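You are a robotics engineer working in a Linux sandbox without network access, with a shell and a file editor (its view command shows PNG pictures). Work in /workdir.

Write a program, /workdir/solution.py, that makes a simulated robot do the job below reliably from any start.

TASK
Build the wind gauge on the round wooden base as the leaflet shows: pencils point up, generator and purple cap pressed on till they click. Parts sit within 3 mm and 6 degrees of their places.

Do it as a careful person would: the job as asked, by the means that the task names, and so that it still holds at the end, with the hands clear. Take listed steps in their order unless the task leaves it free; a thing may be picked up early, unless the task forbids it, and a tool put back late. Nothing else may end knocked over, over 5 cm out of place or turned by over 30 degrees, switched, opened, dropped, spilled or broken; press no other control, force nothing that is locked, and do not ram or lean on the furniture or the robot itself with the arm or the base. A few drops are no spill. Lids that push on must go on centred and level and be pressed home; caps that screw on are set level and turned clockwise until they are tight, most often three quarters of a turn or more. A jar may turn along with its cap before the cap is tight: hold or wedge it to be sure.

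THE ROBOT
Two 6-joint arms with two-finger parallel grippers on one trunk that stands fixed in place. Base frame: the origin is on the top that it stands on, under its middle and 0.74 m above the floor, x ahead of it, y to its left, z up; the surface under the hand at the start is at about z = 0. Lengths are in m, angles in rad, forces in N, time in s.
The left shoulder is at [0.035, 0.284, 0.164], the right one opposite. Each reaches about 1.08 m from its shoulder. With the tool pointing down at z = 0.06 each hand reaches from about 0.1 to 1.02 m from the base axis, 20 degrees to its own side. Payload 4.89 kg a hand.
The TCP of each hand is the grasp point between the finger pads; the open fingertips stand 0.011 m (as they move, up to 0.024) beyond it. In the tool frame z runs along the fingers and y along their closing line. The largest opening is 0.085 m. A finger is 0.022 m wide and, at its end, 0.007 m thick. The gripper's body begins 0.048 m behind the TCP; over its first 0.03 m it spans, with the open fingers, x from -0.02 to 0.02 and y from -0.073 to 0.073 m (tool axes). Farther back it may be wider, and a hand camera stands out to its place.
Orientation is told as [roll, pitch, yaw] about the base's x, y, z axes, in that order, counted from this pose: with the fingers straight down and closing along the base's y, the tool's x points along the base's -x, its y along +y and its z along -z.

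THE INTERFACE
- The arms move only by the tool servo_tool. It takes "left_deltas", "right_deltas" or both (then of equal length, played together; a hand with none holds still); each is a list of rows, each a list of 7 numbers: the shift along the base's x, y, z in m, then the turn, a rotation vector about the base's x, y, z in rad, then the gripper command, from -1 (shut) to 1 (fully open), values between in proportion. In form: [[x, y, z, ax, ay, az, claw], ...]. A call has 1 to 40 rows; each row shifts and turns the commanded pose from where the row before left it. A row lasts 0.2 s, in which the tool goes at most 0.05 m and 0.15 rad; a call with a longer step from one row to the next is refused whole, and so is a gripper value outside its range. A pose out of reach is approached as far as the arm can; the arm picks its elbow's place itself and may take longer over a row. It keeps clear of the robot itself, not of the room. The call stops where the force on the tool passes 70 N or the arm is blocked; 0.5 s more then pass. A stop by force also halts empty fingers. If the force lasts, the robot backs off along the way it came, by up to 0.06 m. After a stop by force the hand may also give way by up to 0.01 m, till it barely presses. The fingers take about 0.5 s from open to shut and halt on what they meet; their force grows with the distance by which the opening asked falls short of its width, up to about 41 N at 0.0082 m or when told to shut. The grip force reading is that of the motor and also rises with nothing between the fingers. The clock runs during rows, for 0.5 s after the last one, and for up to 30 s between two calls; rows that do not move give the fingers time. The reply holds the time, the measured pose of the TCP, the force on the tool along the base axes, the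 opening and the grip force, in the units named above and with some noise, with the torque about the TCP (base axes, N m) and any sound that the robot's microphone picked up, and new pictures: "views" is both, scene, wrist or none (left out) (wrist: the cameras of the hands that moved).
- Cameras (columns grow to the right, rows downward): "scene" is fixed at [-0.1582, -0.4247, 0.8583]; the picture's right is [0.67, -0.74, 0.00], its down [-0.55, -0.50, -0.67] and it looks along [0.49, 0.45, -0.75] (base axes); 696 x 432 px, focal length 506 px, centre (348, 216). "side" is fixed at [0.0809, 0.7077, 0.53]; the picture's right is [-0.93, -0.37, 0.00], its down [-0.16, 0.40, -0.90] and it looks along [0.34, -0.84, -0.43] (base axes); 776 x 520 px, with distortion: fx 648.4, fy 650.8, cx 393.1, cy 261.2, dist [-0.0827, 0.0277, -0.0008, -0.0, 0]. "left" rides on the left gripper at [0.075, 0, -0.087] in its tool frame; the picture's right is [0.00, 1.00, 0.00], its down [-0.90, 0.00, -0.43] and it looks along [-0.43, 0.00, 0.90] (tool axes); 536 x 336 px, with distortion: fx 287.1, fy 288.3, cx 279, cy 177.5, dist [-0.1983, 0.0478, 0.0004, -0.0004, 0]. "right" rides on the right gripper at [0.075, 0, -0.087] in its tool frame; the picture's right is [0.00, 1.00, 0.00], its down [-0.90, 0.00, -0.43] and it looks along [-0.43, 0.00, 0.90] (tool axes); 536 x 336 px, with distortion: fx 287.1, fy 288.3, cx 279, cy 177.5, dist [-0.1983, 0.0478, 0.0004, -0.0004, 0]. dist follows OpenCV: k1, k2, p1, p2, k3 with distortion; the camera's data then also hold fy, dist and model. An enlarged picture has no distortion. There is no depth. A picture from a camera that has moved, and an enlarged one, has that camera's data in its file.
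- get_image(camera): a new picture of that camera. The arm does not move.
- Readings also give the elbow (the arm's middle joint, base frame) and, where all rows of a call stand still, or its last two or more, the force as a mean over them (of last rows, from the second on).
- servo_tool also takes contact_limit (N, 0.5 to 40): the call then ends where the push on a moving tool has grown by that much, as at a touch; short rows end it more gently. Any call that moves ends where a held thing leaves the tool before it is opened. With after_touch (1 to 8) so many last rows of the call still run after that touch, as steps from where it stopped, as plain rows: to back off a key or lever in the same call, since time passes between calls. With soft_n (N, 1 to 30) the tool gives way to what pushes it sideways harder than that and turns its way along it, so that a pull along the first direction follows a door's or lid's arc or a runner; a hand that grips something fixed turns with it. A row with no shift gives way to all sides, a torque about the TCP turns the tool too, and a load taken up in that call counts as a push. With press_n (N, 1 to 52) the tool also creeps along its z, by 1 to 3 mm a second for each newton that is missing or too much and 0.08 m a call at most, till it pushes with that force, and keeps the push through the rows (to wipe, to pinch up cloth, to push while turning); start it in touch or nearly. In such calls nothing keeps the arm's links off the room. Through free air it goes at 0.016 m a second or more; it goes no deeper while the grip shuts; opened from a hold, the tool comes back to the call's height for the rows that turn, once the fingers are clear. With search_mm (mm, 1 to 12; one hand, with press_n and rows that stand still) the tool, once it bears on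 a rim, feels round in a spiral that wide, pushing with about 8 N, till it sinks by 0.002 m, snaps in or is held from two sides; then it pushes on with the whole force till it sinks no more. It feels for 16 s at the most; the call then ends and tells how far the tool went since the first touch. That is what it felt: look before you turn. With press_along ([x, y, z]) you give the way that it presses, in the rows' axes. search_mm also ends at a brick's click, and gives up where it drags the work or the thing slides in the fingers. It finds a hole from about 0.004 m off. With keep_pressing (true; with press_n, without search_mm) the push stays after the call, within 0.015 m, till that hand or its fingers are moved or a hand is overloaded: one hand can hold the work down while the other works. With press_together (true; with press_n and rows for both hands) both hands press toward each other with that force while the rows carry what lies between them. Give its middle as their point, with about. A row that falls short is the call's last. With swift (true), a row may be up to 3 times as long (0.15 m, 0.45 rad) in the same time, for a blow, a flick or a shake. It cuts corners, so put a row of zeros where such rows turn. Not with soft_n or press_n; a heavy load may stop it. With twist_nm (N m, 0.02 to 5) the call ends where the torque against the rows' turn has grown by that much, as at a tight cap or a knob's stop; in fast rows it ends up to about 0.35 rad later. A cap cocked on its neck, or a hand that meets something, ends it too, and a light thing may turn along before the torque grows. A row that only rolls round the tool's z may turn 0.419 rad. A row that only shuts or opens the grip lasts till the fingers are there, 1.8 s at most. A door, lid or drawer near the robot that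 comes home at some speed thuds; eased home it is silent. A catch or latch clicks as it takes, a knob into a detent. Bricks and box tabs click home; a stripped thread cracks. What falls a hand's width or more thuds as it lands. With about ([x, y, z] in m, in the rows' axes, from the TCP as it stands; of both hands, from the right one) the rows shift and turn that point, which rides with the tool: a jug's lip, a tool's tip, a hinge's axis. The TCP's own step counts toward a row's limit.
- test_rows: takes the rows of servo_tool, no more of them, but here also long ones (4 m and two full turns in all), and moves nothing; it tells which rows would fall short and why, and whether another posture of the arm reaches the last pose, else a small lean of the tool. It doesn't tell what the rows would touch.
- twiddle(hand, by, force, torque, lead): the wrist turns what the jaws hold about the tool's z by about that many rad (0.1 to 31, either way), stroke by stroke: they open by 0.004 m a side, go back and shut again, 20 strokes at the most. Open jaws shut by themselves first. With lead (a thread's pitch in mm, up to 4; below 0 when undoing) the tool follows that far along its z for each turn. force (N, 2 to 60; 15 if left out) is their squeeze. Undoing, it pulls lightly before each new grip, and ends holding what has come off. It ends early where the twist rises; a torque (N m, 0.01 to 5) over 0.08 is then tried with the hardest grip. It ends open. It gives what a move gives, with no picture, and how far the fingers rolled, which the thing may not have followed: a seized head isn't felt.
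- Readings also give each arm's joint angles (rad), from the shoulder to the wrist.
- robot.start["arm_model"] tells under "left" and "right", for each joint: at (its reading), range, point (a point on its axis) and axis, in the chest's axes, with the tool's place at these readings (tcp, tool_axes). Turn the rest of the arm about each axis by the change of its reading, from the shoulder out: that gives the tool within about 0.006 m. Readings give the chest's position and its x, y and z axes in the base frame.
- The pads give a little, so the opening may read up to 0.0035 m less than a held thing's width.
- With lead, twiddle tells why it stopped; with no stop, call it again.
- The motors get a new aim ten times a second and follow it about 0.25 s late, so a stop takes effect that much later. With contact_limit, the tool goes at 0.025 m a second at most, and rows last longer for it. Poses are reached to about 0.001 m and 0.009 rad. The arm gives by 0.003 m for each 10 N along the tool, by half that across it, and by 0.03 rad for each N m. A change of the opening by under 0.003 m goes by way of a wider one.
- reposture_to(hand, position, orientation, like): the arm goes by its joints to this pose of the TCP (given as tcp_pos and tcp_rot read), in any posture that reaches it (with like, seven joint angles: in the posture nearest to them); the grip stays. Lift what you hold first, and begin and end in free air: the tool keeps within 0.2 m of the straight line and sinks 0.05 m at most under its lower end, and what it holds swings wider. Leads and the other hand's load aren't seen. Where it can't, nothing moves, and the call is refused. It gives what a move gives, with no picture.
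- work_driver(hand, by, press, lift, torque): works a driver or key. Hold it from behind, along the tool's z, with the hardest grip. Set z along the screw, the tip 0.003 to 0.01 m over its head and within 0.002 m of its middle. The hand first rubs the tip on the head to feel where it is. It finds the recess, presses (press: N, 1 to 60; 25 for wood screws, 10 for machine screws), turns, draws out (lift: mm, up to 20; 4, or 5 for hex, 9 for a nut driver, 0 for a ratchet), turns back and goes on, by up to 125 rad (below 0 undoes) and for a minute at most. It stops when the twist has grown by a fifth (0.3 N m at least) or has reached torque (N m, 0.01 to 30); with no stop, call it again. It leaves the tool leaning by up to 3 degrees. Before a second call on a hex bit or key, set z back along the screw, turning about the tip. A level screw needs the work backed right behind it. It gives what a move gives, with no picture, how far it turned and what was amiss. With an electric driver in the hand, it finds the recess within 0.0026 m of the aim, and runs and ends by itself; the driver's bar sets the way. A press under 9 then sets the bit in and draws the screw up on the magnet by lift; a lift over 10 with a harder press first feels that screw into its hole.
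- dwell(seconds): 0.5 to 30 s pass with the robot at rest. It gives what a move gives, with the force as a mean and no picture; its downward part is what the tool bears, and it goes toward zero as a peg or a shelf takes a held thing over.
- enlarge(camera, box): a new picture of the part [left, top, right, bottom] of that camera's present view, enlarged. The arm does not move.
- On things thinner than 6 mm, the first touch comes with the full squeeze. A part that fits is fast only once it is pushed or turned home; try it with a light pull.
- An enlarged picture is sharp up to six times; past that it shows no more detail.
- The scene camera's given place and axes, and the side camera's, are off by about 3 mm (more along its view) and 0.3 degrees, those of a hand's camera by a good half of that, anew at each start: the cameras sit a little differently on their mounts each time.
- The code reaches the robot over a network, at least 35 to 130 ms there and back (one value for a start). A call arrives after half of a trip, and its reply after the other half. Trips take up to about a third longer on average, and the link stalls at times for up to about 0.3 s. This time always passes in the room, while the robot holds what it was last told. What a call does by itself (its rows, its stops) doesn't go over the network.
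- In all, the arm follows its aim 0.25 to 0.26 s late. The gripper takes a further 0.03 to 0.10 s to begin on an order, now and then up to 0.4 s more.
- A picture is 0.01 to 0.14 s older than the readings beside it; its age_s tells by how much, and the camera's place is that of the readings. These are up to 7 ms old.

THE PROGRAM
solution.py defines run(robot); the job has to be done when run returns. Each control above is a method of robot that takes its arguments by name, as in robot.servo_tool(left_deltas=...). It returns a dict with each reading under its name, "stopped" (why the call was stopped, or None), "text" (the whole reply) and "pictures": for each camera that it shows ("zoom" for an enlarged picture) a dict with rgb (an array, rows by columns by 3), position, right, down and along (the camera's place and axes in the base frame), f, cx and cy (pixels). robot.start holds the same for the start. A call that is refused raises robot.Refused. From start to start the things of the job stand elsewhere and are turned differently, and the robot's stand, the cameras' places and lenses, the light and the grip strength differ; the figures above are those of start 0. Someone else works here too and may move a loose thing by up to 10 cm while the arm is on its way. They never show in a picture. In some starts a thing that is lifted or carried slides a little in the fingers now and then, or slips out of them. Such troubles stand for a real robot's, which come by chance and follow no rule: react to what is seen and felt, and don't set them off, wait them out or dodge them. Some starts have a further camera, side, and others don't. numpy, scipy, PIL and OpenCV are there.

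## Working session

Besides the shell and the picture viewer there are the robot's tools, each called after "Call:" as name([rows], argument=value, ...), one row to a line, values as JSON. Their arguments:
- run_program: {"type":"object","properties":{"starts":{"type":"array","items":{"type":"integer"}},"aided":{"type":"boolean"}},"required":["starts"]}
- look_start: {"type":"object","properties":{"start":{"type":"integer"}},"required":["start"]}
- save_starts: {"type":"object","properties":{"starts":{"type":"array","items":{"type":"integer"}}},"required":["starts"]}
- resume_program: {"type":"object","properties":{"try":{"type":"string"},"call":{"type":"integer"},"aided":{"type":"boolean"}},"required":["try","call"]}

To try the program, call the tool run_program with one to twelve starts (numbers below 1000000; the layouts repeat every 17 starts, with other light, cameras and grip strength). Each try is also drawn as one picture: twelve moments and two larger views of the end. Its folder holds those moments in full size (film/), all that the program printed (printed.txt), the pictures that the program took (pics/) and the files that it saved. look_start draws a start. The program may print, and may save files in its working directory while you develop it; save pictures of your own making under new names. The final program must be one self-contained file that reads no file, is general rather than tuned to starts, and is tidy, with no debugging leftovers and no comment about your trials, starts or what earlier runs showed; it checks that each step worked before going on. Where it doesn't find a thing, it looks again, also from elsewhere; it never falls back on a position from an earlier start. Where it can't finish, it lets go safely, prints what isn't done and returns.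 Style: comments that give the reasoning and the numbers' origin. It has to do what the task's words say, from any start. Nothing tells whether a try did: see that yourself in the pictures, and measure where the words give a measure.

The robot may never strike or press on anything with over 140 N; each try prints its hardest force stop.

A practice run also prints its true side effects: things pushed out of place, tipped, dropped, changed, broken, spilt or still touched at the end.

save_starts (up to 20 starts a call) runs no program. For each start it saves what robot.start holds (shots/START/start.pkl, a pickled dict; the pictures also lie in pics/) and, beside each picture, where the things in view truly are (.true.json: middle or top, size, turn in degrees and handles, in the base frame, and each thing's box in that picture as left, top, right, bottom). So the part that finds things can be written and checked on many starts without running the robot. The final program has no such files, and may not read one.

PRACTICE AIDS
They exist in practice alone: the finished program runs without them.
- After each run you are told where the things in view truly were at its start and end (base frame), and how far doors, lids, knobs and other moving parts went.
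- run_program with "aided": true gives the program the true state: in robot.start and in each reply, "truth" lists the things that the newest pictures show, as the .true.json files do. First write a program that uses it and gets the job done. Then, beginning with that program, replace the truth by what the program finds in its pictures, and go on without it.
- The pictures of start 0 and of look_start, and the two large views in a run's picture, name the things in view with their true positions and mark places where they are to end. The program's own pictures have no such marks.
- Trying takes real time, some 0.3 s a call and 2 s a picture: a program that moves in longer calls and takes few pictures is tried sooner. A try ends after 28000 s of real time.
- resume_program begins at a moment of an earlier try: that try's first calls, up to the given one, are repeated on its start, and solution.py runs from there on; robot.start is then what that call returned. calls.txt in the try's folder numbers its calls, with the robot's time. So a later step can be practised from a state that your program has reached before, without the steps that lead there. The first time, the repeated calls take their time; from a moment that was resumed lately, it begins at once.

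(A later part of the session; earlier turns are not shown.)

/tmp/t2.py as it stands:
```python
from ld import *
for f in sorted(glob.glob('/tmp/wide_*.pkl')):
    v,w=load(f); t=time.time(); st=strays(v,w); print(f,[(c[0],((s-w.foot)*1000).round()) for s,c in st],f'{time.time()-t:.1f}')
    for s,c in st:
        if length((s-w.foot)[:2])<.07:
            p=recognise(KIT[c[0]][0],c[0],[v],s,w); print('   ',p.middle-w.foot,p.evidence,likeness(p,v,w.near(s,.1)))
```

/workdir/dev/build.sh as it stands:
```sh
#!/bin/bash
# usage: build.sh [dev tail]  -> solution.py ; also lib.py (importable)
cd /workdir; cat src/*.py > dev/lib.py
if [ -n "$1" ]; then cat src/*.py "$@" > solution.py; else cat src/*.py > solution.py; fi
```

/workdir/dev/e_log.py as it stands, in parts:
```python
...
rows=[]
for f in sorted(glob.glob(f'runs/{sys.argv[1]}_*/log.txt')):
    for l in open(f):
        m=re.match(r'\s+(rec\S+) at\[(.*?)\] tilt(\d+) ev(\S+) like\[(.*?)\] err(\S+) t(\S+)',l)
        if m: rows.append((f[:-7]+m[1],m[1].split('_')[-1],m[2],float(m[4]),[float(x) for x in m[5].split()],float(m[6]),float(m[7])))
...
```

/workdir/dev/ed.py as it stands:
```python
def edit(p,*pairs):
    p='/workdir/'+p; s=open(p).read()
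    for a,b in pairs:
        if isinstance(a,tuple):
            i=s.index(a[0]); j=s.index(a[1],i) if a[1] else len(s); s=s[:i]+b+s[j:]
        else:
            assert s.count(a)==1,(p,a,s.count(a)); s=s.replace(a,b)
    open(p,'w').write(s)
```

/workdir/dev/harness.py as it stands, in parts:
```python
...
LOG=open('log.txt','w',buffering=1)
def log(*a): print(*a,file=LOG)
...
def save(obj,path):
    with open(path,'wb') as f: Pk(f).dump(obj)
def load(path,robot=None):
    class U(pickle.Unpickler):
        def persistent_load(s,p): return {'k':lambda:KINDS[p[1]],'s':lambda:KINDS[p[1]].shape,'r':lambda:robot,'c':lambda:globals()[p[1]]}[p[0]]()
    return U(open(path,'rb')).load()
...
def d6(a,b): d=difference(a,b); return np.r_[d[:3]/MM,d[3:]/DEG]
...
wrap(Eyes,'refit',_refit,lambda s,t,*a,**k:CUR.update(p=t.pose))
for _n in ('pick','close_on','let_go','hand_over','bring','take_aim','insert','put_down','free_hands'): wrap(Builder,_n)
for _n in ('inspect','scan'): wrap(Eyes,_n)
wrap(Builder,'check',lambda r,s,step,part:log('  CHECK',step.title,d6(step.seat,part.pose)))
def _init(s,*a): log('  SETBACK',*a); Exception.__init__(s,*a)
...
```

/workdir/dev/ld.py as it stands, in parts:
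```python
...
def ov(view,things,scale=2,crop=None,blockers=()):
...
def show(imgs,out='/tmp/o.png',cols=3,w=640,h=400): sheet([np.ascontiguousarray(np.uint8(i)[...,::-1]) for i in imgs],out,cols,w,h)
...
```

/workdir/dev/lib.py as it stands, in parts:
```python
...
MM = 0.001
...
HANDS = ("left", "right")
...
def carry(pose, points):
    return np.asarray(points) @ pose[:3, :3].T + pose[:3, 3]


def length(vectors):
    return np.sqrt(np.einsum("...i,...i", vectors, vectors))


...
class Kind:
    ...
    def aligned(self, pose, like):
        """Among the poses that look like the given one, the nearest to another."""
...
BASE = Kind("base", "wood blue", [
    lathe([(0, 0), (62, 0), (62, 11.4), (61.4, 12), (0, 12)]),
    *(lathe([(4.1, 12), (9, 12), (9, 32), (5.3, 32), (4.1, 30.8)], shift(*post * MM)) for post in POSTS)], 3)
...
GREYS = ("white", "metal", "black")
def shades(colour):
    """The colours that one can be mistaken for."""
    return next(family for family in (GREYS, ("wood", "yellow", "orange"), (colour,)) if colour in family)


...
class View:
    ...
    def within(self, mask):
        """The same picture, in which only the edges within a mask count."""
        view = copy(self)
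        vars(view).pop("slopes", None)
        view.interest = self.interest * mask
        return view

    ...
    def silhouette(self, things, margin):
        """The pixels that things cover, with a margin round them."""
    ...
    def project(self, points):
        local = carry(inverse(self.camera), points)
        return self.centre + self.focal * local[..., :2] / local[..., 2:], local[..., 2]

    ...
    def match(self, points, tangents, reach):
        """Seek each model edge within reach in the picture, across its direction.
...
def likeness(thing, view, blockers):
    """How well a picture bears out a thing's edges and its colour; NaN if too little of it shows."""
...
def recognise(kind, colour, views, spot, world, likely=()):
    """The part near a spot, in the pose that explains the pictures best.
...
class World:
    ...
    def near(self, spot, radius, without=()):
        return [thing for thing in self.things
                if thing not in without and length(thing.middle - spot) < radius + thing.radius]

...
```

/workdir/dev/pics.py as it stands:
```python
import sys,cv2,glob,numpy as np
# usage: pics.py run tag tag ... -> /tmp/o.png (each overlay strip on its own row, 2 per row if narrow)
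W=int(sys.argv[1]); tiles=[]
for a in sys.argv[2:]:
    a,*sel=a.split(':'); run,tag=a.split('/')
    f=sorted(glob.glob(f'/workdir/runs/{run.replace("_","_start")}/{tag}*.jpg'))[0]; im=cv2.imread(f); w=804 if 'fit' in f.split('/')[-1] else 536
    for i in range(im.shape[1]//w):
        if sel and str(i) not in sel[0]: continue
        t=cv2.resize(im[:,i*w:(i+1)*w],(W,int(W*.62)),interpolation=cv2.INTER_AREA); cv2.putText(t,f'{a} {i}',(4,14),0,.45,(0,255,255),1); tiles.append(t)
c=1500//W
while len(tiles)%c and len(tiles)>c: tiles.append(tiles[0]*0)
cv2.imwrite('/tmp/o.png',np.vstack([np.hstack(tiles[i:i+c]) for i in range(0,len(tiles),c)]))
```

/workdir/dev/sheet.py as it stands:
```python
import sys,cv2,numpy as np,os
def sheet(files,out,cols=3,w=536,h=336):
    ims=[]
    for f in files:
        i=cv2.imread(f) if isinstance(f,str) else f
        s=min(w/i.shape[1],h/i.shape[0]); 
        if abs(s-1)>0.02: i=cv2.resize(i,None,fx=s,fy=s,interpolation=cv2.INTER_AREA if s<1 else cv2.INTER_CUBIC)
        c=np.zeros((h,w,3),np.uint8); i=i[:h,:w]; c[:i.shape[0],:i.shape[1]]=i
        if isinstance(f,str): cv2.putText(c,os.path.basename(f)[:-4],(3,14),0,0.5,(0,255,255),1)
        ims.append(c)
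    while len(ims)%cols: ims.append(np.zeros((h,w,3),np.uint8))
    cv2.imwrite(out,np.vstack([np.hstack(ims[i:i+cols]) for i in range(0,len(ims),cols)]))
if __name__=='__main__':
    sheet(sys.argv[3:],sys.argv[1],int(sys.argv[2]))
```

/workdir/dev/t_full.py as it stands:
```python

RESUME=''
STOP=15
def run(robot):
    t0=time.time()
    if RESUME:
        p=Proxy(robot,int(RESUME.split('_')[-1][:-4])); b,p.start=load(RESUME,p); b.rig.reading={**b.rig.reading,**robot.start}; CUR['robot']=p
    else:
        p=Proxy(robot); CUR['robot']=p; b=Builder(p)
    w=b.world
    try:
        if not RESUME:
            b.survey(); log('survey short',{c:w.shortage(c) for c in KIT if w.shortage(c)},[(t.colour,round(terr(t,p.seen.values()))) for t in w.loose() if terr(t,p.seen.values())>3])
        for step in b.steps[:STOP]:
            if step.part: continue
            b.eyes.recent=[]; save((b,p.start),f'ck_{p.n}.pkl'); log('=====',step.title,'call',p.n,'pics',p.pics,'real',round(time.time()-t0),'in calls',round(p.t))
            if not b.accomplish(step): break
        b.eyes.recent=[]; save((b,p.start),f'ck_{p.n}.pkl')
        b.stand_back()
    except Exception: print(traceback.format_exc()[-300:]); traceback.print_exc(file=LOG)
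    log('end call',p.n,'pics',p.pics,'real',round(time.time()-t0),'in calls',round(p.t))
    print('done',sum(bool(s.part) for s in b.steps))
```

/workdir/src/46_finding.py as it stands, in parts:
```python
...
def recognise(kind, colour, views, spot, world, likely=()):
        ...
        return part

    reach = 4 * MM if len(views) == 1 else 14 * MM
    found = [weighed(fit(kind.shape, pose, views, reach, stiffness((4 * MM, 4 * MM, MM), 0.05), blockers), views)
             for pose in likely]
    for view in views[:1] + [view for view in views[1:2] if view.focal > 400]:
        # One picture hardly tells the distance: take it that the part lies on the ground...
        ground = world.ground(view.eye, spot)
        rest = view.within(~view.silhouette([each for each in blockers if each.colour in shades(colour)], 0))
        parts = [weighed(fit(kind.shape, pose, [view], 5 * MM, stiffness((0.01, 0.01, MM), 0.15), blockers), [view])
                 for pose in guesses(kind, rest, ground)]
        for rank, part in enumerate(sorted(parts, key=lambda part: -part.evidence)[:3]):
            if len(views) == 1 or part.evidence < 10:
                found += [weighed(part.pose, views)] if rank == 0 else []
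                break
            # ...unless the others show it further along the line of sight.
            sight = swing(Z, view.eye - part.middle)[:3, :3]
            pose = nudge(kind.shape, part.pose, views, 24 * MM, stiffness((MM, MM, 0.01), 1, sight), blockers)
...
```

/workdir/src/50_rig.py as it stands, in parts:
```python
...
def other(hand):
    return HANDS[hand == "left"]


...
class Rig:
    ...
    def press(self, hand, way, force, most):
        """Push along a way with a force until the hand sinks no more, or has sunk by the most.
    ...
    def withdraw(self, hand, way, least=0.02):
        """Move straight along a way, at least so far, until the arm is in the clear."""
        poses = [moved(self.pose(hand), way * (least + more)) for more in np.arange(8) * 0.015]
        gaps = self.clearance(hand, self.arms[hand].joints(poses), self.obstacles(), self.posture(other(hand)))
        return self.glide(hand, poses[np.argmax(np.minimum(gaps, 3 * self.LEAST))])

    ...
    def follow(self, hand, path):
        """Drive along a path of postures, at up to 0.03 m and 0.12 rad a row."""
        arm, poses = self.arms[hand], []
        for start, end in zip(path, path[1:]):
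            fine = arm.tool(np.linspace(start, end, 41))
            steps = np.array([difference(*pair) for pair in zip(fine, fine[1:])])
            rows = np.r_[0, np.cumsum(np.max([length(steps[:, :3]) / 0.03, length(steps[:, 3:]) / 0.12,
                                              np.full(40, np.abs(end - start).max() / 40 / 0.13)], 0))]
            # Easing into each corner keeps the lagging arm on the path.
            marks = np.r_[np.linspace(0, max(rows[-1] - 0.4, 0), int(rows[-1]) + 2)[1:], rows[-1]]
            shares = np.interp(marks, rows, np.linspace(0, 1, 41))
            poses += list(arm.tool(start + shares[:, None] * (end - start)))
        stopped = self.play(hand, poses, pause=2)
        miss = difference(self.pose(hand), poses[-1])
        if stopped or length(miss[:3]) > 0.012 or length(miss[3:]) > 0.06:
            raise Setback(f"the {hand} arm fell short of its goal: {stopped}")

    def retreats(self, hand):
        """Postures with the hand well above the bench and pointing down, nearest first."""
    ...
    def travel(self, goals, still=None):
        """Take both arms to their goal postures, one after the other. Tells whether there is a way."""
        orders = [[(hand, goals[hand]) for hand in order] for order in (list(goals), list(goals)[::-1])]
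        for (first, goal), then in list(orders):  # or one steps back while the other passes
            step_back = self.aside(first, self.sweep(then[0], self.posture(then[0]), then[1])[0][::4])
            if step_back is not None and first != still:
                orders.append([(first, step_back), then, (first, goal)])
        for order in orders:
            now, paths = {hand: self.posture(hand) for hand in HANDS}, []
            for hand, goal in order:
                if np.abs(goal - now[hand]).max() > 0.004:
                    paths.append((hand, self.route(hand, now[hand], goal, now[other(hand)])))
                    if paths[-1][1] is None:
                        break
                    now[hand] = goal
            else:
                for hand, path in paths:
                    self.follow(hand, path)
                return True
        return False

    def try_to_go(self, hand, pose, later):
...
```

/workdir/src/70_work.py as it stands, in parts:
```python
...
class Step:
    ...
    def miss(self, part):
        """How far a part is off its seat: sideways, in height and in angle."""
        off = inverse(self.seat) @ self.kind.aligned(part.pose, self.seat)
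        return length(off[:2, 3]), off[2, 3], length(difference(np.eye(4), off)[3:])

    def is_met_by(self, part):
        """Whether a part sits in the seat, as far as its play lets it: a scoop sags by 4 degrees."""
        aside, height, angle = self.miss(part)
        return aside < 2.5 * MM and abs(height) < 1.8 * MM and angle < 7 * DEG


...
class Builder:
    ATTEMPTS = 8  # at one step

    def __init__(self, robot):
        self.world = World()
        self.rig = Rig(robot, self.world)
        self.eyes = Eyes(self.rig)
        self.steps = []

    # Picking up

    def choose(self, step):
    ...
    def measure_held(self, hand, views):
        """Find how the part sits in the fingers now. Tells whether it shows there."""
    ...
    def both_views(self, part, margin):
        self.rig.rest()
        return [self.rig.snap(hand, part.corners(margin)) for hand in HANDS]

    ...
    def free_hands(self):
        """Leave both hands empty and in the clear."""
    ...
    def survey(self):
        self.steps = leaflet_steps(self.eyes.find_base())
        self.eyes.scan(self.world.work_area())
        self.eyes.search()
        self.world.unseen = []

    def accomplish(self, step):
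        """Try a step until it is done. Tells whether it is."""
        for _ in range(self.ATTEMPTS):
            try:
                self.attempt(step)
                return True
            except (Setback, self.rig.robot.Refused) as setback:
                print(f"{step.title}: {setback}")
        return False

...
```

```bash
cd /workdir; cat > /tmp/e.py <<'EOF'
from ed import edit
edit('src/46_finding.py',('''        rest = view.within(~view.silhouette([each for each in blockers if each.colour in shades(colour)], 0))
''','''        alike = [each for each in blockers if each.colour in shades(colour) and each.kind is not BASE]
        rest = view.within(~view.silhouette(alike, 0))
'''))
EOF
dev/py /tmp/e.py; dev/build.sh dev/harness.py dev/t_full.py; dev/py /tmp/t2.py | grep -v wide; cat dev/e_rec.py dev/e_id.py | head -50
```

```text
    [-0.    0.01  0.03] 25.63796018199688 0.7569517489205853
    [-0.01 -0.    0.03] 15.640518711489797 0.6827769938614853
    [ 0.   -0.    0.04] 13.528532704080177 0.6205706540816036
    [ 0.07 -0.    0.04] 7.812983340490742 0.48021638900817903
from ld import *
import re
run,col=sys.argv[1:3]; ims=[]; rows=[]
for f in sorted(glob.glob(f'runs/{run}_*/rec*_{col}.pkl')):
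    kind,colour,views,spot,world,likely=load(f); t=time.time()
    th=recognise(kind,colour,views,spot,world,likely); bl=world.near(spot,0.1)
    e=min(length(th.middle-carry(x.pose,(0,0,0.044))) for x in world.things if x.kind is HOLDER)*1000
    L=np.array([likeness(th,v,bl) for v in views])
    rows.append((e,L[0]))
    if e>3 or not L[0]>0.55: print(f[9:],len(likely),'e%.1f ev%.0f'%(e,th.evidence),L); ims.append(ov(views[0],[(th.shape,th.pose)],blockers=bl))
print(len(rows),np.nanpercentile(rows,[10,50,90],axis=0).T)
show(ims[:15],cols=5,w=400,h=250)
from ld import *
K={'half pencil':PENCIL,'spacer sleeve':SLEEVE,'tower deck':DECK,'rotor hub':HUB,'wind scoop':SCOOP,'locking disc':DISC,'small generator':GENERATOR,'spindle cap':CAP}
def fixtures(pose):
    o=shift(*pose[:2,3],MAT_TOP); T=[Thing(BASE,pose),Thing(STOPS,pose)]
    for x in(-.065,-.01,.045): T+=[Thing(HOLDER,o@shift(x,.115)),Thing(PEG,o@shift(x,.17))]
    for y in(-.112,-.17,-.228,-.286): T+=[Thing(STAND,o@shift(-.008,y))]
    return T
rng=np.random.default_rng(0); res=[]
for n in map(int,sys.argv[1:]):
    out,truth,pose,err=survey(n); w=World(); w.foot=pose[:3,3]*(1,1,0); w.things=fixtures(pose)
    wides=[v for t,v in out if t=='wide']
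    for t,v in out:
        if isinstance(t,str): continue
        k=K[t[0]]; c=np.array(t[1]); t0=time.time()
        h=w.heights(c)[0]; h=h if h<0.02 else 0
        spot=v.on_level(v.project(c+rng.normal(0,3*MM,3))[0],h)
        bl=w.near(c,0.1)
        W=[x for x in wides if x.shows(points_round(c,0.02)).all() and length(x.eye-v.eye)>0.05]
        W=sorted(W,key=lambda x:length(x.eye-c))[:2]; V=[v]+W
        col=k.colour
        if k is SCOOP:
            px=v.project(c)[0].astype(int); col='red' if v.tinted('red')[max(px[1]-15,0):px[1]+15,max(px[0]-15,0):px[0]+15].mean()>0.2 else 'white'
        ev,th=recognise(k,col,V,spot,bl,[x.pose for x in w.near(c,0.02) if x.kind is HOLDER and k is PENCIL])
        S=support(k.shape,th.pose,[x.only(col,*k.trimmings) for x in V],bl)
        e=min([(carry(p,k.shape.middle)-c)*1000 for p in th.pose@k.symmetries],key=length)
        print(n,k.name,col,len(V),'err',e,'sup',np.array([s.mean() for s in S]),'tint%.2f'%tint_share(th,v,bl),'ev%.0f'%ev,'t%.1f'%(time.time()-t0),'BAD' if length(e)>4 else '')
        res.append((n,k,V,th.pose,length(e),c,col,spot,bl))
save(res,f'/tmp/id{sys.argv[1]}.pkl')
```

```bash
cd /workdir; cat > dev/e_reg.py <<'EOF'
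from ld import *
import re
T=[];n=0
for run in sys.argv[1:]:
  d=f'runs/{run.replace("_","_start")}'
  for l in open(d+'/log.txt'):
    m=re.match(r'\s+(rec\S+) at\[(.*?)\] tilt(\d+) ev(\S+) like\[(.*?)\] err(\S+) t',l)
    if not m or 'wood' in m[1]: continue
    at=np.array(m[2].split(),float); ev=float(m[4]); err=float(m[6])
    kind,colour,views,spot,world,likely=load(f'{d}/{m[1]}.pkl')
    if colour in GREYS and err>20 and ev<10: continue
    t=time.time(); th=recognise(kind,colour,views,spot,world,likely); T.append(time.time()-t); n+=1
    L=np.array([likeness(th,v,world.near(spot,.1)) for v in views]); e=length(th.middle*1000-at)
    if (err<20 and (e>2 or th.evidence<ev-10)) or (err>=20 and th.evidence>35 and L[0]>.5): print(run,m[1],f'err{err} moved{e:.1f} ev{ev:.0f}->{th.evidence:.0f} like[{m[5]}]->',L,flush=True)
print(n,np.mean(T))
EOF
(timeout 560 dev/py dev/e_reg.py 019_0 019_6 > /tmp/r1.txt 2>&1 &); timeout 560 dev/py dev/e_reg.py 019_9 019_7; sleep 20; cat /tmp/r1.txt
```

```text
019_9 rec052_13_red err11.1 moved11.7 ev89->174 like[0.62 0.48 0.47]-> [0.64 0.65 0.62]
019_9 rec055_22_black err218.6 moved0.0 ev40->40 like[0.82 0.18]-> [0.82 0.18]
019_9 rec066_35_white err2.9 moved9.4 ev149->102 like[0.73 0.65]-> [0.67 0.66]
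019_9 rec179_76_yellow err84.7 moved72.6 ev38->43 like[0.62]-> [0.66]
019_9 rec219_84_yellow err18.2 moved2.6 ev30->31 like[0.8]-> [0.86]
019_9 rec221_85_white err323.3 moved11.8 ev26->55 like[0.43]-> [0.54]
019_9 rec228_89_yellow err68.1 moved6.8 ev39->35 like[0.75]-> [0.76]
019_9 rec255_108_white err9.2 moved10.0 ev84->153 like[0.59 0.61]-> [0.72 0.61]
019_9 rec260_112_yellow err142.2 moved1.4 ev39->39 like[0.95 0.  ]-> [0.96 0.  ]
019_9 rec268_115_yellow err179.9 moved2.7 ev44->43 like[0.65]-> [0.65]
019_9 rec277_117_yellow err127.9 moved1.0 ev53->50 like[0.79]-> [0.78]
019_9 rec286_119_yellow err218.1 moved4.5 ev44->42 like[0.77]-> [0.86]
019_9 rec302_123_metal err305.7 moved9.7 ev26->35 like[0.51]-> [0.55]
019_9 rec309_125_white err9.5 moved11.5 ev63->145 like[0.58 0.28 0.48]-> [0.73 0.49 0.4 ]
019_9 rec336_140_yellow err160.7 moved1.5 ev44->43 like[0.83 0.  ]-> [0.82 0.  ]
019_9 rec348_151_green err2.1 moved2.1 ev103->102 like[0.87]-> [0.87]
019_9 rec365_170_white err4.4 moved2.9 ev73->120 like[0.57]-> [0.66]
019_9 rec366_171_yellow err125.8 moved0.3 ev48->50 like[0.93]-> [0.95]
019_7 rec037_3_white err4.4 moved3.4 ev84->152 like[0.61]-> [0.81]
019_7 rec079_43_white err257.3 moved30.1 ev20->39 like[0.45 0.23]-> [0.52 0.45]
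019_7 rec313_99_blue err1.0 moved15.6 ev385->387 like[0.82]-> [0.83]
137 1.3342250750882783
019_0 rec035_3_purple err1.2 moved2.9 ev39->40 like[0.87]-> [0.89]
019_0 rec054_21_white err1.3 moved16.0 ev133->71 like[0.76 0.45]-> [0.63 0.15]
019_0 rec173_73_yellow err7.8 moved7.7 ev65->137 like[0.05 0.9 ]-> [0.9 0.8]
019_0 rec178_75_white err235.0 moved4.3 ev18->61 like[0.4]-> [0.59]
019_0 rec389_119_blue err0.8 moved15.6 ev733->739 like[0.83 0.83]-> [0.85 0.83]
019_0 rec455_133_white err115.4 moved25.7 ev12->55 like[0.4]-> [0.52]
019_0 rec490_146_white err94.9 moved3.9 ev15->65 like[0.39]-> [0.55]
019_0 rec490_148_black err213.5 moved0.3 ev37->36 like[0.76]-> [0.76]
019_0 rec537_156_red err2.6 moved2.1 ev112->114 like[0.82]-> [0.82]
019_0 rec652_180_white err2.1 moved2.7 ev153->244 like[0.68]-> [0.88]
019_0 rec789_203_white err2.7 moved2.3 ev39->105 like[0.55]-> [0.85]
019_0 rec794_204_white err2.5 moved3.0 ev105->262 like[0.62 0.41]-> [0.83 0.72]
019_6 rec037_3_white err6.7 moved3.0 ev65->119 like[0.54]-> [0.72]
019_6 rec037_4_metal err248.0 moved2.1 ev37->37 like[0.66]-> [0.67]
019_6 rec064_33_white err5.8 moved7.6 ev27->8 like[0.62 0.31 0.35]-> [0.61 0.54 0.41]
019_6 rec104_48_white err5.6 moved5.6 ev84->101 like[0.87 0.44]-> [0.92 0.59]
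019_6 rec115_61_yellow err7.6 moved2.6 ev83->81 like[0.85]-> [0.88]
019_6 rec195_79_yellow err6.5 moved6.5 ev71->132 like[0.21 0.86]-> [0.81 0.81]
019_6 rec200_81_yellow err1.2 moved3.5 ev54->51 like[0.79]-> [0.86]
019_6 rec210_86_yellow err8.2 moved7.9 ev83->114 like[0.18 0.95]-> [0.74 0.78]
019_6 rec216_87_yellow err0.9 moved2.4 ev44->43 like[0.77]-> [0.82]
019_6 rec224_92_yellow err8.1 moved8.2 ev72->112 like[0.22 0.9 ]-> [0.74 0.75]
```

```bash
cd /workdir; dev/lg 019_0 '===== generator' '===== hub' all | sed -n '/> insert/,/CHECK/p' | cut -c1-175; dev/lg 019_0 '===== cap' 'zzz' all | sed -n '/> insert/,/CHECK/p' | cut -c1-175; cat runs/019_start0/printed.txt | tail -5
```

```text
 > insert
   #439 t835.1 l 4r d[-0.4  -0.51 -9.36] c-1.00 {'soft_n': 30, 'contact_limit': 5} -> [335.3 -45.  146.2] F[0.7, 1.1, -0.2] op24.1 
   #440 t836.1 l 2r d[ 0.4   0.09 -0.01] c-1.00 {'press_n': 1} -> [336.2 -45.1 144.5] F[-0.3, -0.9, -0.1] op24.1 
   #441 t837.0 l 2r d[-0.51  0.19  0.01] c-1.00 {'press_n': 1} -> [335.7 -44.6 144.6] F[0.6, 0.2, 0.1] op24.1 
   #442 t838.0 l 2r d[-0.01 -0.31 -0.  ] c-1.00 {'press_n': 1} -> [336.  -45.3 143.3] F[0.0, 0.6, -0.4] op24.1 
   #443 t839.8 l 6r d[0. 0. 0.] c-1.00 {'press_n': 4} -> [335.8 -45.  134.9] F[-0.03, 0.03, -0.24] op24.1 
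   #444 t841.5 l 6r d[0. 0. 0.] c-1.00 {'press_n': 4} -> [336.  -45.1 129.7] F[-0.13, 0.29, 1.77] op24.1 
      TEXT ['heard: snap'] ['heard']
   #445 t843.3 l 6r d[0. 0. 0.] c-1.00 {'press_n': 4} -> [336.  -45.1 129.7] F[-0.77, 0.39, 3.48] op24.1 
 > let_go
   #446 t844.7 l 3r d[0. 0. 0.] c-0.25 {} -> [335.9 -45.  128.1] F[-0.09, -0.22, 0.56] op32.6 
   #447 t847.0 l 9r d[-0.22  0.95 74.99] c-0.25 {'soft_n': 30} -> [335.2 -44.3 203.6] F[-0.6, 0.3, -0.3] op32.6 
 > check
   fit450_130_deck moved[ 0.4  -0.1  -0.09  0.05 -0.09 -0.02] at[336.28 -45.17  84.03] tilt0.3 sc[0.84 0.9 ]
   fit450_131_generator moved[ 0.21 -0.08 -0.1  -0.18 -0.32 -0.  ] at[336.42 -45.29  92.08] tilt0.2 sc[0.67 0.72]
  CHECK generator [ 0.12 -0.1   0.04 -0.07 -0.11 -0.  ]
 > insert
   #999 t1926.7 l 8r d[  0.85  -1.77 -10.7 ] c-1.00 {'soft_n': 30, 'contact_limit': 5} -> [333.2 -43.4 186.4] F[-0.4, 0.2, -0.8] op16.0 
   #1000 t1927.7 l 2r d[-0.05 -0.36 -0.  ] c-1.00 {'press_n': 1} -> [333.  -44.6 185.4] F[-0.5, -0.7, 0.0] op16.0 
   #1001 t1928.7 l 2r d[ 0.16  0.84 -0.01] c-1.00 {'press_n': 1} -> [333.1 -43.4 184.1] F[1.2, 0.8, 0.2] op16.0 
   #1002 t1929.6 l 2r d[ 0.06 -0.37  0.  ] c-1.00 {'press_n': 1} -> [333.8 -44.  184.2] F[0.3, 0.1, 0.6] op16.0 
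   #1003 t1931.4 l 6r d[0. 0. 0.] c-1.00 {'press_n': 4} -> [333.2 -43.7 175. ] F[0.27, -0.2, 0.15] op16.0 
   #1004 t1933.2 l 6r d[0. 0. 0.] c-1.00 {'press_n': 4} -> [333.5 -44.  174.3] F[-0.45, 0.49, 3.84] op16.0 
   #1005 t1934.9 l 6r d[0. 0. 0.] c-1.00 {'press_n': 4} -> [333.6 -44.2 174.3] F[-0.64, 0.7, 4.2] op16.0 
   #1006 t1936.7 l 6r d[0. 0. 0.] c-1.00 {'press_n': 10} -> [333.8 -44.  173.1] F[-0.61, 0.92, 8.36] op16.0 
      TEXT ['heard: snap'] ['heard']
   #1007 t1938.5 l 6r d[0. 0. 0.] c-1.00 {'press_n': 10} -> [333.8 -44.  173.1] F[-0.14, 0.25, 9.61] op16.0 
 > let_go
   #1008 t1940.2 l 3r d[0. 0. 0.] c-0.44 {} -> [333.9 -44.1 173.4] F[-0.06, 0.13, 0.32] op23.9 
   #1009 t1941.6 l 4r d[ 1.24 -2.24 29.89] c-0.44 {'soft_n': 30} -> [334.7 -46.5 203.1] F[0.9, 0.4, 0.3] op23.9 
 > check
   fit1012_245_generator moved[ 0.08  0.04  0.   -0.    0.01 -0.  ] at[335.74 -44.95  91.85] tilt0.3 sc[nan nan]
   fit1012_246_cap moved[-0.59 -0.01  0.03 -0.84  0.17 -0.01] at[335.63 -45.23 145.71] tilt1.7 sc[0.97 0.84]
  CHECK cap [ 0.14 -0.47  1.35 -1.33 -0.34 -0.01]
    for (first, goal), then in list(orders):  # or one steps back while the other passes
        ^^^^^^^^^^^^^^^^^^^
ValueError: not enough values to unpack (expected 2, got 1)

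done 15
```

```bash
cd /workdir; ls runs/019_start0 | grep -v -E "^(fit|rec|ck_)"; ls runs/019_start0/film | head -20; ls runs/019_start0/pics | tail -5; python - <<'EOF'
import json,glob
f=sorted(glob.glob('/workdir/runs/019_start0/pics/*.true.json')+glob.glob('/workdir/runs/019_start0/film/*.json'))
print(f[-3:])
for g in f[-1:]: print(open(g).read()[:2500])
EOF
dev/lg 019_0 '===== hub' zzz | grep CHECK
```

```text
calls.txt
film
film.png
log.txt
pics
printed.txt
solution.py
00_0s.png
01_56s.png
02_113s.png
03_191s.png
04_307s.png
05_482s.png
06_668s.png
07_876s.png
08_1090s.png
09_1349s.png
10_1663s.png
11_1943s.png
994_zoom.png
995_zoom.json
995_zoom.png
998_zoom.json
998_zoom.png
[]
  CHECK hub [0.22 0.16 0.37 0.27 0.09 0.22]
  CHECK scoop 1 [-0.17 -0.12  0.63  3.74  1.21 -0.23]
  CHECK scoop 2 [ 0.41  0.71 -0.5   3.58  2.81 -0.49]
  CHECK scoop 3 [ 0.33  0.14 -1.66 -0.99 -0.15  0.46]
  CHECK scoop 4 [-0.12 -0.01 -0.1  -0.37 -2.87  0.  ]
  CHECK disc [ 0.05  0.15  0.66 -0.2   0.46 -0.  ]
  CHECK cap [ 0.14 -0.47  1.35 -1.33 -0.34 -0.01]
```

```bash
cd /workdir; cat > /tmp/e.py <<'EOF'
from ed import edit
edit('src/50_rig.py',('''if stopped or length(miss[:3]) > 0.012''','''if length(miss[:3]) > 0.012'''))
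edit('src/70_work.py',
('''                return True
            self.measure_held(hand, self.both_views(part, 0.01))
            if step.is_met_by(part) and not step.clicks:''','''                rig.press(hand, down, max(force, 15), 2 * MM)  # right home
                return True
            self.measure_held(hand, self.both_views(part, 0.01))
            if step.is_met_by(part) and (force == 40 or not step.clicks):'''),
('''    ATTEMPTS = 8  # at one step

''','''    ATTEMPTS = 10  # at one piece of work

'''),
('''        self.steps = []
''','''        self.steps = []
        # A picture that shows nothing of what is sought can make the arithmetic fail.
        self.setbacks = Setback, robot.Refused, ValueError, cv2.error
'''),
(('    def accomplish(self',None),'''    def persist(self, title, work, *arguments):
        """Try a piece of work until it is done. Tells whether it is."""
        for _ in range(self.ATTEMPTS):
            try:
                work(*arguments)
                return True
            except self.setbacks as setback:
                print(f"{title}: {setback}")
        return False

    def stand_back(self):
        """Leave the hands empty and well above the bench."""
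        rig = self.rig
        self.free_hands()
        for hand in HANDS:
            if not any(rig.travel({hand: posture, other(hand): rig.posture(other(hand))})
                       for posture in rig.retreats(hand)[:5]):
                rig.withdraw(hand, Z)


'''))
open('src/80_run.py','w').write('''def run(robot):
    builder = Builder(robot)
    if not builder.persist("survey", builder.survey):
        print("Nothing is done: the wooden base was not found.")
        return
    for step in builder.steps:
        if not builder.persist(step.title, builder.attempt, step):
            break
    builder.persist("standing back", builder.stand_back)
    left = [step.title for step in builder.steps if not step.part]
    print(f"Not done: {', '.join(left)}." if left else "The wind gauge is built.")
''')
edit('dev/t_full.py',
("b.survey(); log","b.persist('survey',b.survey); log"),
("if not b.accomplish(step): break","if not b.persist(step.title,guarded,b.attempt,step): break"),
("b.stand_back()","b.persist('back',guarded,b.stand_back)"),
("b.rig.reading={**b.rig.reading,**robot.start};","b.rig.reading={**b.rig.reading,**robot.start}; b.setbacks=Setback,robot.Refused,ValueError,cv2.error;"),
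("def run(robot):","""def guarded(f,*a):
    try: f(*a)
    except Setback: raise
    except Exception: traceback.print_exc(file=LOG); raise
_print=print
def print(*a,**k):
    if not k: a=[str(a[0])[:60].replace('the ',''),*a[1:]] if ': ' in str(a[0])[:16] else a
    _print(*a,**k)
def run(robot):"""),
("            b.eyes.recent=[]; save((b,p.start),f'ck_{p.n}.pkl'); log","            ck(b,p); log"),
("        b.eyes.recent=[]; save((b,p.start),f'ck_{p.n}.pkl')\n","        ck(b,p)\n"),
("def guarded","def ck(b,p):\n    s=b.setbacks; b.setbacks=None; b.eyes.recent=[]; save((b,p.start),f'ck_{p.n}.pkl'); b.setbacks=s\ndef guarded"))
edit('dev/harness.py',("'insert','put_down','free_hands')","'insert','put_down','loosen')"),
("d6(step.seat,part.pose)","d6(step.seat,step.kind.aligned(part.pose,step.seat))"))
EOF
dev/py /tmp/e.py; ls runs/019_start3/ck*; sed -e "s#^RESUME=''#RESUME='/workdir/runs/019_start3/ck_80.pkl'#" -e "s/^STOP=15/STOP=4/" dev/t_full.py > /tmp/t_res.py; grep -n "====" runs/019_start3/log.txt
```

```text
runs/019_start3/ck_113.pkl
runs/019_start3/ck_374.pkl
runs/019_start3/ck_80.pkl
runs/019_start3/ck_919.pkl
78:===== pencil 1 call 80 pics 39 real 247 in calls 162
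118:===== pencil 2 call 113 pics 48 real 348 in calls 251
353:===== pencil 3 call 374 pics 135 real 1056 in calls 793
```

```bash
cd /workdir; dev/build.sh dev/harness.py /tmp/t_res.py; python -c "
import ast;ast.parse(open('/workdir/solution.py').read())"
```

```text
(no output)
```

Call:
resume_program(try="019_start3", call=80, aided=true)

```text
start 3: the program ran to its end; ended at 546 s after 246 calls; force stops 0; side effects: none; picture: runs/022_start3/film.png
truly, at the start (base frame, m): half pencil middle [0.27, 0.07, 0.056], turned -90.0 degrees; spacer sleeve middle [0.431, -0.06, 0.032], turned 160.0 degrees; half pencil middle [0.325, 0.07, 0.056], turned -70.0 degrees; spacer sleeve middle [0.422, -0.159, 0.032], turned 46.0 degrees; half pencil middle [0.38, 0.07, 0.056], turned -50.0 degrees; spacer sleeve middle [0.276, 0.2, 0.032], turned 1.0 degrees; tower deck middle [0.334, 0.213, 0.022], turned -90.0 degrees; rotor hub middle [0.185, -0.186, 0.016], turned 96.0 degrees; wind scoop middle [0.458, 0.105, 0.019], turned 99.0 degrees; wind scoop middle [0.2, -0.105, 0.015], turned 10.0 degrees; wind scoop middle [0.31, -0.2, 0.019], turned 50.0 degrees; wind scoop middle [0.25, -0.26, 0.019], turned -157.0 degrees; locking disc middle [0.177, -0.301, 0.004], turned -176.0 degrees; small generator middle [0.448, -0.198, 0.043], turned 165.0 degrees; spindle cap middle [0.312, -0.283, 0.02], turned -85.0 degrees; wind gauge leaflet middle [0.588, 0.008, 0.133], turned -92.0 degrees
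truly, at the end (base frame, m): half pencil middle [0.318, -0.076, 0.068], turned -123.0 degrees; spacer sleeve middle [0.372, -0.046, 0.064], turned 158.0 degrees; half pencil middle [0.32, -0.013, 0.068], turned -47.0 degrees; spacer sleeve middle [0.422, -0.159, 0.032], turned 46.0 degrees; half pencil middle [0.373, -0.046, 0.068], turned -62.0 degrees; spacer sleeve middle [0.276, 0.2, 0.032], turned 1.0 degrees; tower deck middle [0.334, 0.213, 0.022], turned -90.0 degrees; rotor hub middle [0.185, -0.186, 0.016], turned 96.0 degrees; wind scoop middle [0.458, 0.105, 0.019], turned 99.0 degrees; wind scoop middle [0.2, -0.105, 0.015], turned 10.0 degrees; wind scoop middle [0.31, -0.2, 0.019], turned 50.0 degrees; wind scoop middle [0.25, -0.26, 0.019], turned -157.0 degrees; locking disc middle [0.177, -0.301, 0.004], turned -176.0 degrees; small generator middle [0.448, -0.198, 0.043], turned 165.0 degrees; spindle cap middle [0.312, -0.283, 0.02], turned -85.0 degrees; tower base middle [0.337, -0.045, 0.028], turned -91.0 degrees
done 4
```

```bash
cd /workdir; dev/lg 022_3 '=====' zzz | grep -v "lean\|plan"; python dev/pics.py 500 $(ls runs/022_start3/fit*pencil.jpg | sed -n '2p;3p;6p;7p' | sed 's#runs/022_start3#022_3#;s/_pencil.jpg//')
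```

```text
===== pencil 1 call 80 pics 0 real 0 in calls 0
   rec083_1_yellow at[382.14  74.42  55.77] tilt1 ev65 like[0.83] err4.9 t0.8
   rec088_2_yellow at[379.56  69.88  55.49] tilt0 ev132 like[0.85 0.78] err0.7 t3.3
   fit093_3_pencil moved[ 0.08 -0.06  0.1  -0.02 -0.02  0.  ] at[379.55  69.74  11.59] tilt0.2 sc[0.82 0.87 0.8 ]
   fit106_4_pencil moved[ 0.3  -0.07  1.6  -1.33  2.01  0.01] at[371.08 -44.13  59.48] tilt2.4 sc[0.89 0.92]
   fit106_5_base moved[-0.06 -0.22 -0.19  0.   -0.03  0.11] at[334.91 -45.08  11.71] tilt0.1 sc[0.82 0.79]
   fit118_6_pencil moved[-0.27 -0.29 -1.25 -0.64  1.21 -0.  ] at[371.19 -45.02  23.33] tilt1.0 sc[0.8  0.91]
   fit123_7_base moved[0.42 0.02 0.02 0.02 0.07 0.06] at[335.33 -45.06  11.73] tilt0.1 sc[0.89 0.91]
   fit123_8_pencil moved[ 0.19 -0.02  0.47  0.61 -0.95  0.  ] at[371.38 -45.04  23.8 ] tilt0.1 sc[0.87 0.86]
  CHECK pencil 1 [ 0.05  0.01  0.09 -0.05 -0.14 -0.  ]
===== pencil 2 call 123 pics 11 real 92 in calls 82
   rec126_9_yellow at[317.96  65.33  54.53] tilt1 ev74 like[0.9] err8.6 t0.7
   rec130_10_yellow at[325.42  69.69  55.15] tilt0 ev124 like[0.88 0.76] err1.0 t3.6
   fit135_11_pencil moved[-0.15  0.3   0.06  0.19  0.07  0.  ] at[325.42  69.89  11.21] tilt0.1 sc[0.76 0.86 0.77]
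   fit148_12_pencil moved[ 8.31  8.63  3.14  3.74 -3.18  0.  ] at[325.03  -5.49  61.05] tilt5.0 sc[0.92 0.72]
   fit148_13_base moved[-0.17 -0.09  0.35 -0.   -0.13 -0.03] at[335.16 -45.15  12.08] tilt0.1 sc[0.87 0.78]
   fit158_14_pencil moved[ 0.19  0.13  1.79  0.87 -1.03  0.  ] at[317.79 -13.56  28.23] tilt1.5 sc[0.82 0.94]
   fit163_15_pencil moved[-0.05 -0.11 -0.09 -0.14  0.04 -0.  ] at[318.04 -13.36  28.04] tilt1.4 sc[0.82 0.97]
   fit168_16_pencil moved[ 0.55  0.49 -0.19  0.26 -0.16  0.  ] at[318.44 -12.45  27.79] tilt2.0 sc[0.83 0.89]
   fit175_17_pencil moved[-1.89 -2.11 -4.96 -3.99  3.7   0.01] at[315.57 -15.05  47.8 ] tilt3.7 sc[0.83 0.72]
   fit175_18_base moved[-0.45  0.63 -0.06  0.04 -0.16 -0.02] at[334.72 -44.52  12.02] tilt0.3 sc[0.79 0.75]
   fit185_19_pencil moved[-0.04  0.05  0.09 -0.17  0.32  0.  ] at[317.35 -13.58  42.51] tilt0.2 sc[0.79 0.77]
   fit192_20_pencil moved[ 0.86  1.25  1.63  1.67 -1.45 -0.01] at[317.26 -13.09  57.98] tilt2.0 sc[0.86 0.81]
   fit192_21_base moved[ 0.19  0.23 -0.06  0.02  0.06 -0.11] at[334.91 -44.29  11.95] tilt0.2 sc[0.84 0.75]
   fit204_22_pencil moved[-0.48 -0.43 -0.24 -0.38  0.55 -0.  ] at[317.08 -12.7   24.25] tilt0.4 sc[0.94 0.98]
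   fit209_23_base moved[ 0.2   0.18 -0.17  0.04  0.18 -0.19] at[335.11 -44.11  11.78] tilt0.2 sc[0.81 0.86]
   fit209_24_pencil moved[ 0.02 -0.72 -0.3   0.02  0.01 -0.  ] at[317.1  -13.42  23.96] tilt0.4 sc[0.81 0.81]
  CHECK pencil 2 [-0.17 -0.55  0.1  -0.57  0.15  0.  ]
===== pencil 3 call 209 pics 34 real 277 in calls 253
   rec212_25_yellow at[274.83  72.51  55.62] tilt1 ev76 like[0.91] err5.5 t0.7
   rec217_26_yellow at[269.94  69.68  54.92] tilt0 ev130 like[0.77 0.86] err1.1 t3.0
   fit221_27_pencil moved[ 0.19 -0.1   0.64 -0.1  -0.23  0.  ] at[269.86  69.57  11.56] tilt0.2 sc[0.85 0.78 0.88]
   fit233_28_pencil moved[ 0.4   0.28  1.23  0.42 -0.43  0.  ] at[317.25 -74.53  58.19] tilt0.8 sc[0.88 0.86]
   fit233_29_base moved[-0.03 -0.28  0.32 -0.24  0.11  0.01] at[335.08 -44.39  12.1 ] tilt0.1 sc[0.86 0.85]
   fit243_30_pencil moved[ 0.09 -0.09 -0.68 -0.21  0.21  0.  ] at[317.01 -75.62  24.11] tilt0.6 sc[0.79 0.96]
   fit248_31_base moved[ 0.29 -0.07 -0.04  0.01 -0.01  0.13] at[335.37 -44.46  12.05] tilt0.1 sc[0.85 0.85]
   fit248_32_pencil moved[ 0.1  -0.13 -0.07  0.41 -0.45  0.  ] at[317.11 -75.75  24.04] tilt0.0 sc[0.8  0.86]
  CHECK pencil 3 [-0.18 -0.18 -0.07  0.05 -0.04  0.  ]
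===== sleeve 1 call 248 pics 45 real 367 in calls 333
   rec251_33_green at[430.79 -60.01  31.51] tilt1 ev109 like[0.95] err0.5 t0.5
   rec256_34_green at[430.86 -60.08  31.62] tilt0 ev204 like[0.84 0.9 ] err0.4 t2.3
   fit261_35_sleeve moved[ 0.02 -0.01 -0.05 -0.03 -0.26  0.  ] at[430.77 -60.09  11.57] tilt0.1 sc[0.93 0.78 0.93]
   fit273_36_sleeve moved[-0.12  0.23  0.37  0.1  -0.27  0.  ] at[370.35 -43.76 167.03] tilt179.5 sc[0.79 0.86]
   fit273_37_pencil moved[-0.   -0.08 -0.59 -0.18  0.03 -0.  ] at[371.42 -44.62  23.51] tilt0.3 sc[0.79 0.81]
      TEXT ["stopped in row 24 (left hand): the force on the tool changed by as much as was asked (hand on the other arm); the commanded pose now lies on the row's line, 
   fit286_38_sleeve moved[ 0.06 -0.17 -0.36  0.31  0.18  0.  ] at[372.21 -45.62  87.87] tilt179.5 sc[0.62 0.95]
   fit294_39_sleeve moved[-0.14 -0.11 -0.01 -0.31  0.17 -0.  ] at[372.86 -46.53  84.06] tilt179.3 sc[0.76 0.97]
   fit301_40_sleeve moved[ 0.18  0.13  0.11  0.21 -0.37  0.  ] at[371.86 -44.9  162.57] tilt179.7 sc[0.79 0.88]
   fit301_41_pencil moved[ 1.15 -1.08 -0.7   0.06 -0.1   0.  ] at[372.57 -45.7   22.81] tilt0.3 sc[0.78 0.79]
      TEXT ["stopped in row 24 (left hand): the force on the tool changed by as much as was asked (hand on the other arm); the commanded pose now lies on the row's line, 
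   fit313_42_sleeve moved[ 0.04 -0.23  1.46  0.17  0.03  0.  ] at[372.79 -46.52  86.53] tilt179.4 sc[0.66 0.94]
   fit319_43_sleeve moved[-0.11  0.   -0.15  0.95  0.31  0.01] at[372.37 -45.71  83.18] tilt179.1 sc[0.68 0.94]
   fit324_44_pencil moved[ 0.31 -1.27  0.14 -0.06  0.04 -0.  ] at[372.88 -46.96  22.95] tilt0.3 sc[0.89 0.83]
   fit324_45_sleeve moved[ 0.05 -0.47  0.6  -0.69  0.34  0.  ] at[372.42 -46.18  83.78] tilt179.9 sc[0.86 0.92]
  CHECK sleeve 1 [-0.39  0.73  0.83  0.41  0.07  0.  ]
```

View /tmp/o.png

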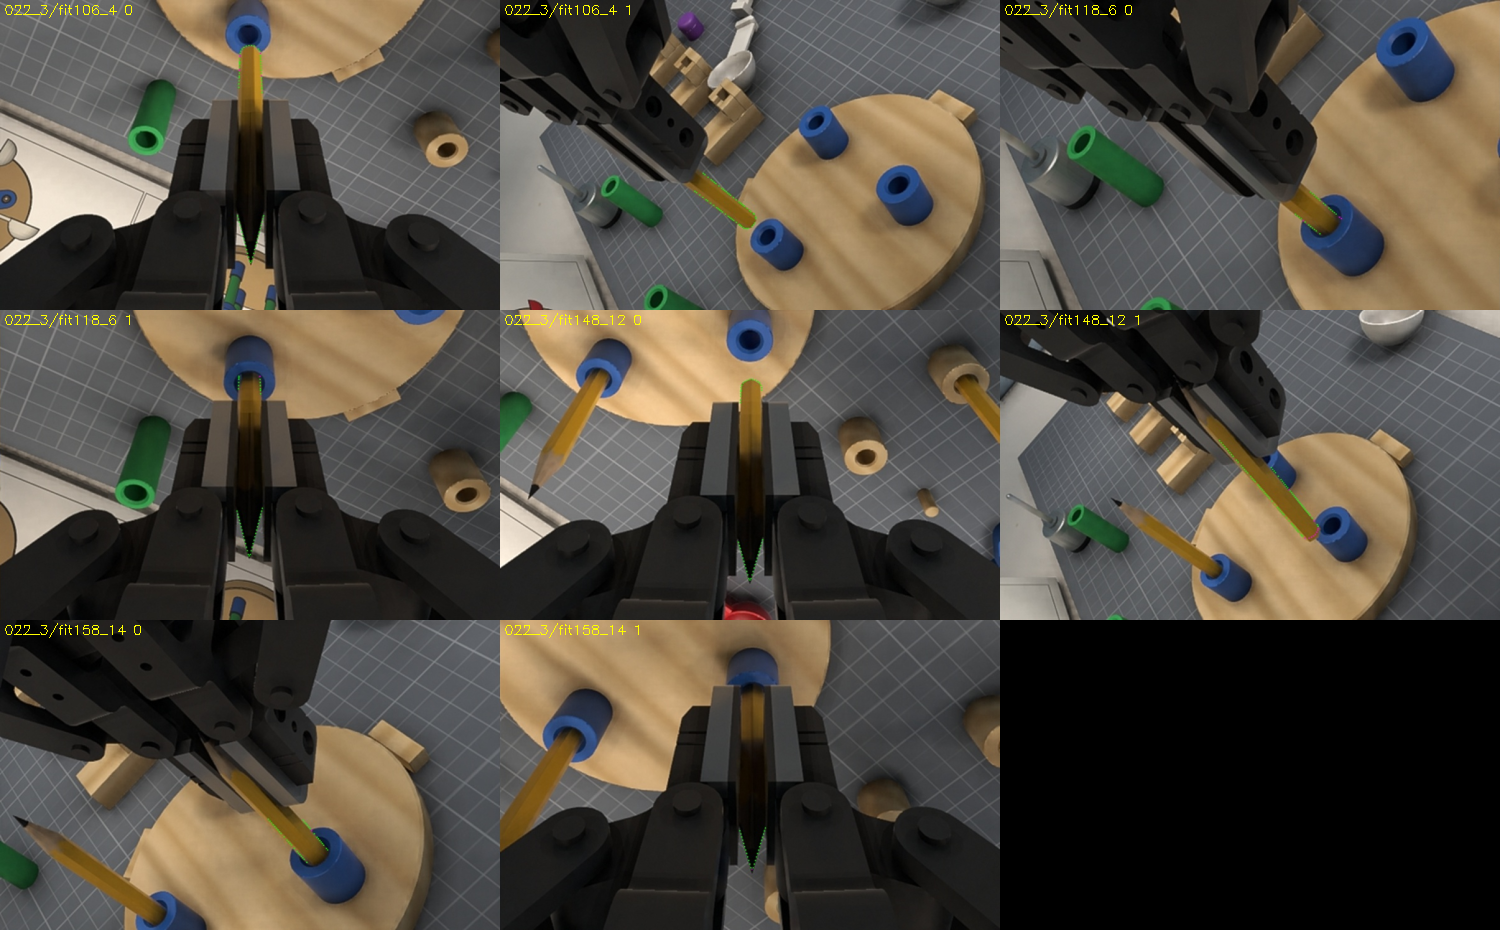

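```bash
cd /workdir; cat > /tmp/t3.py <<'EOF'
from ld import *
ims=[]
for f in ['022_start3/fit106_4','022_start3/fit148_12','022_start3/fit175_17','022_start3/fit233_28']:
    kind,prior,pose,views,a,k,bl=load(glob.glob(f'runs/{f}_*.pkl')[0])
    for v,z in ((views[0],0),(views[1],0),(views[0],.08)):
        im=ov(v,[(kind.shape,pose)],scale=6,blockers=bl); c=((v.project(carry(pose,(0,0,z)))[0]+.5)*6).astype(int)
        ims.append(cv2.getRectSubPix(im,(360,360),tuple(map(float,c))))
show(ims,cols=6,w=250,h=250)
EOF
dev/py /tmp/t3.py
```

```text
(no output)
```

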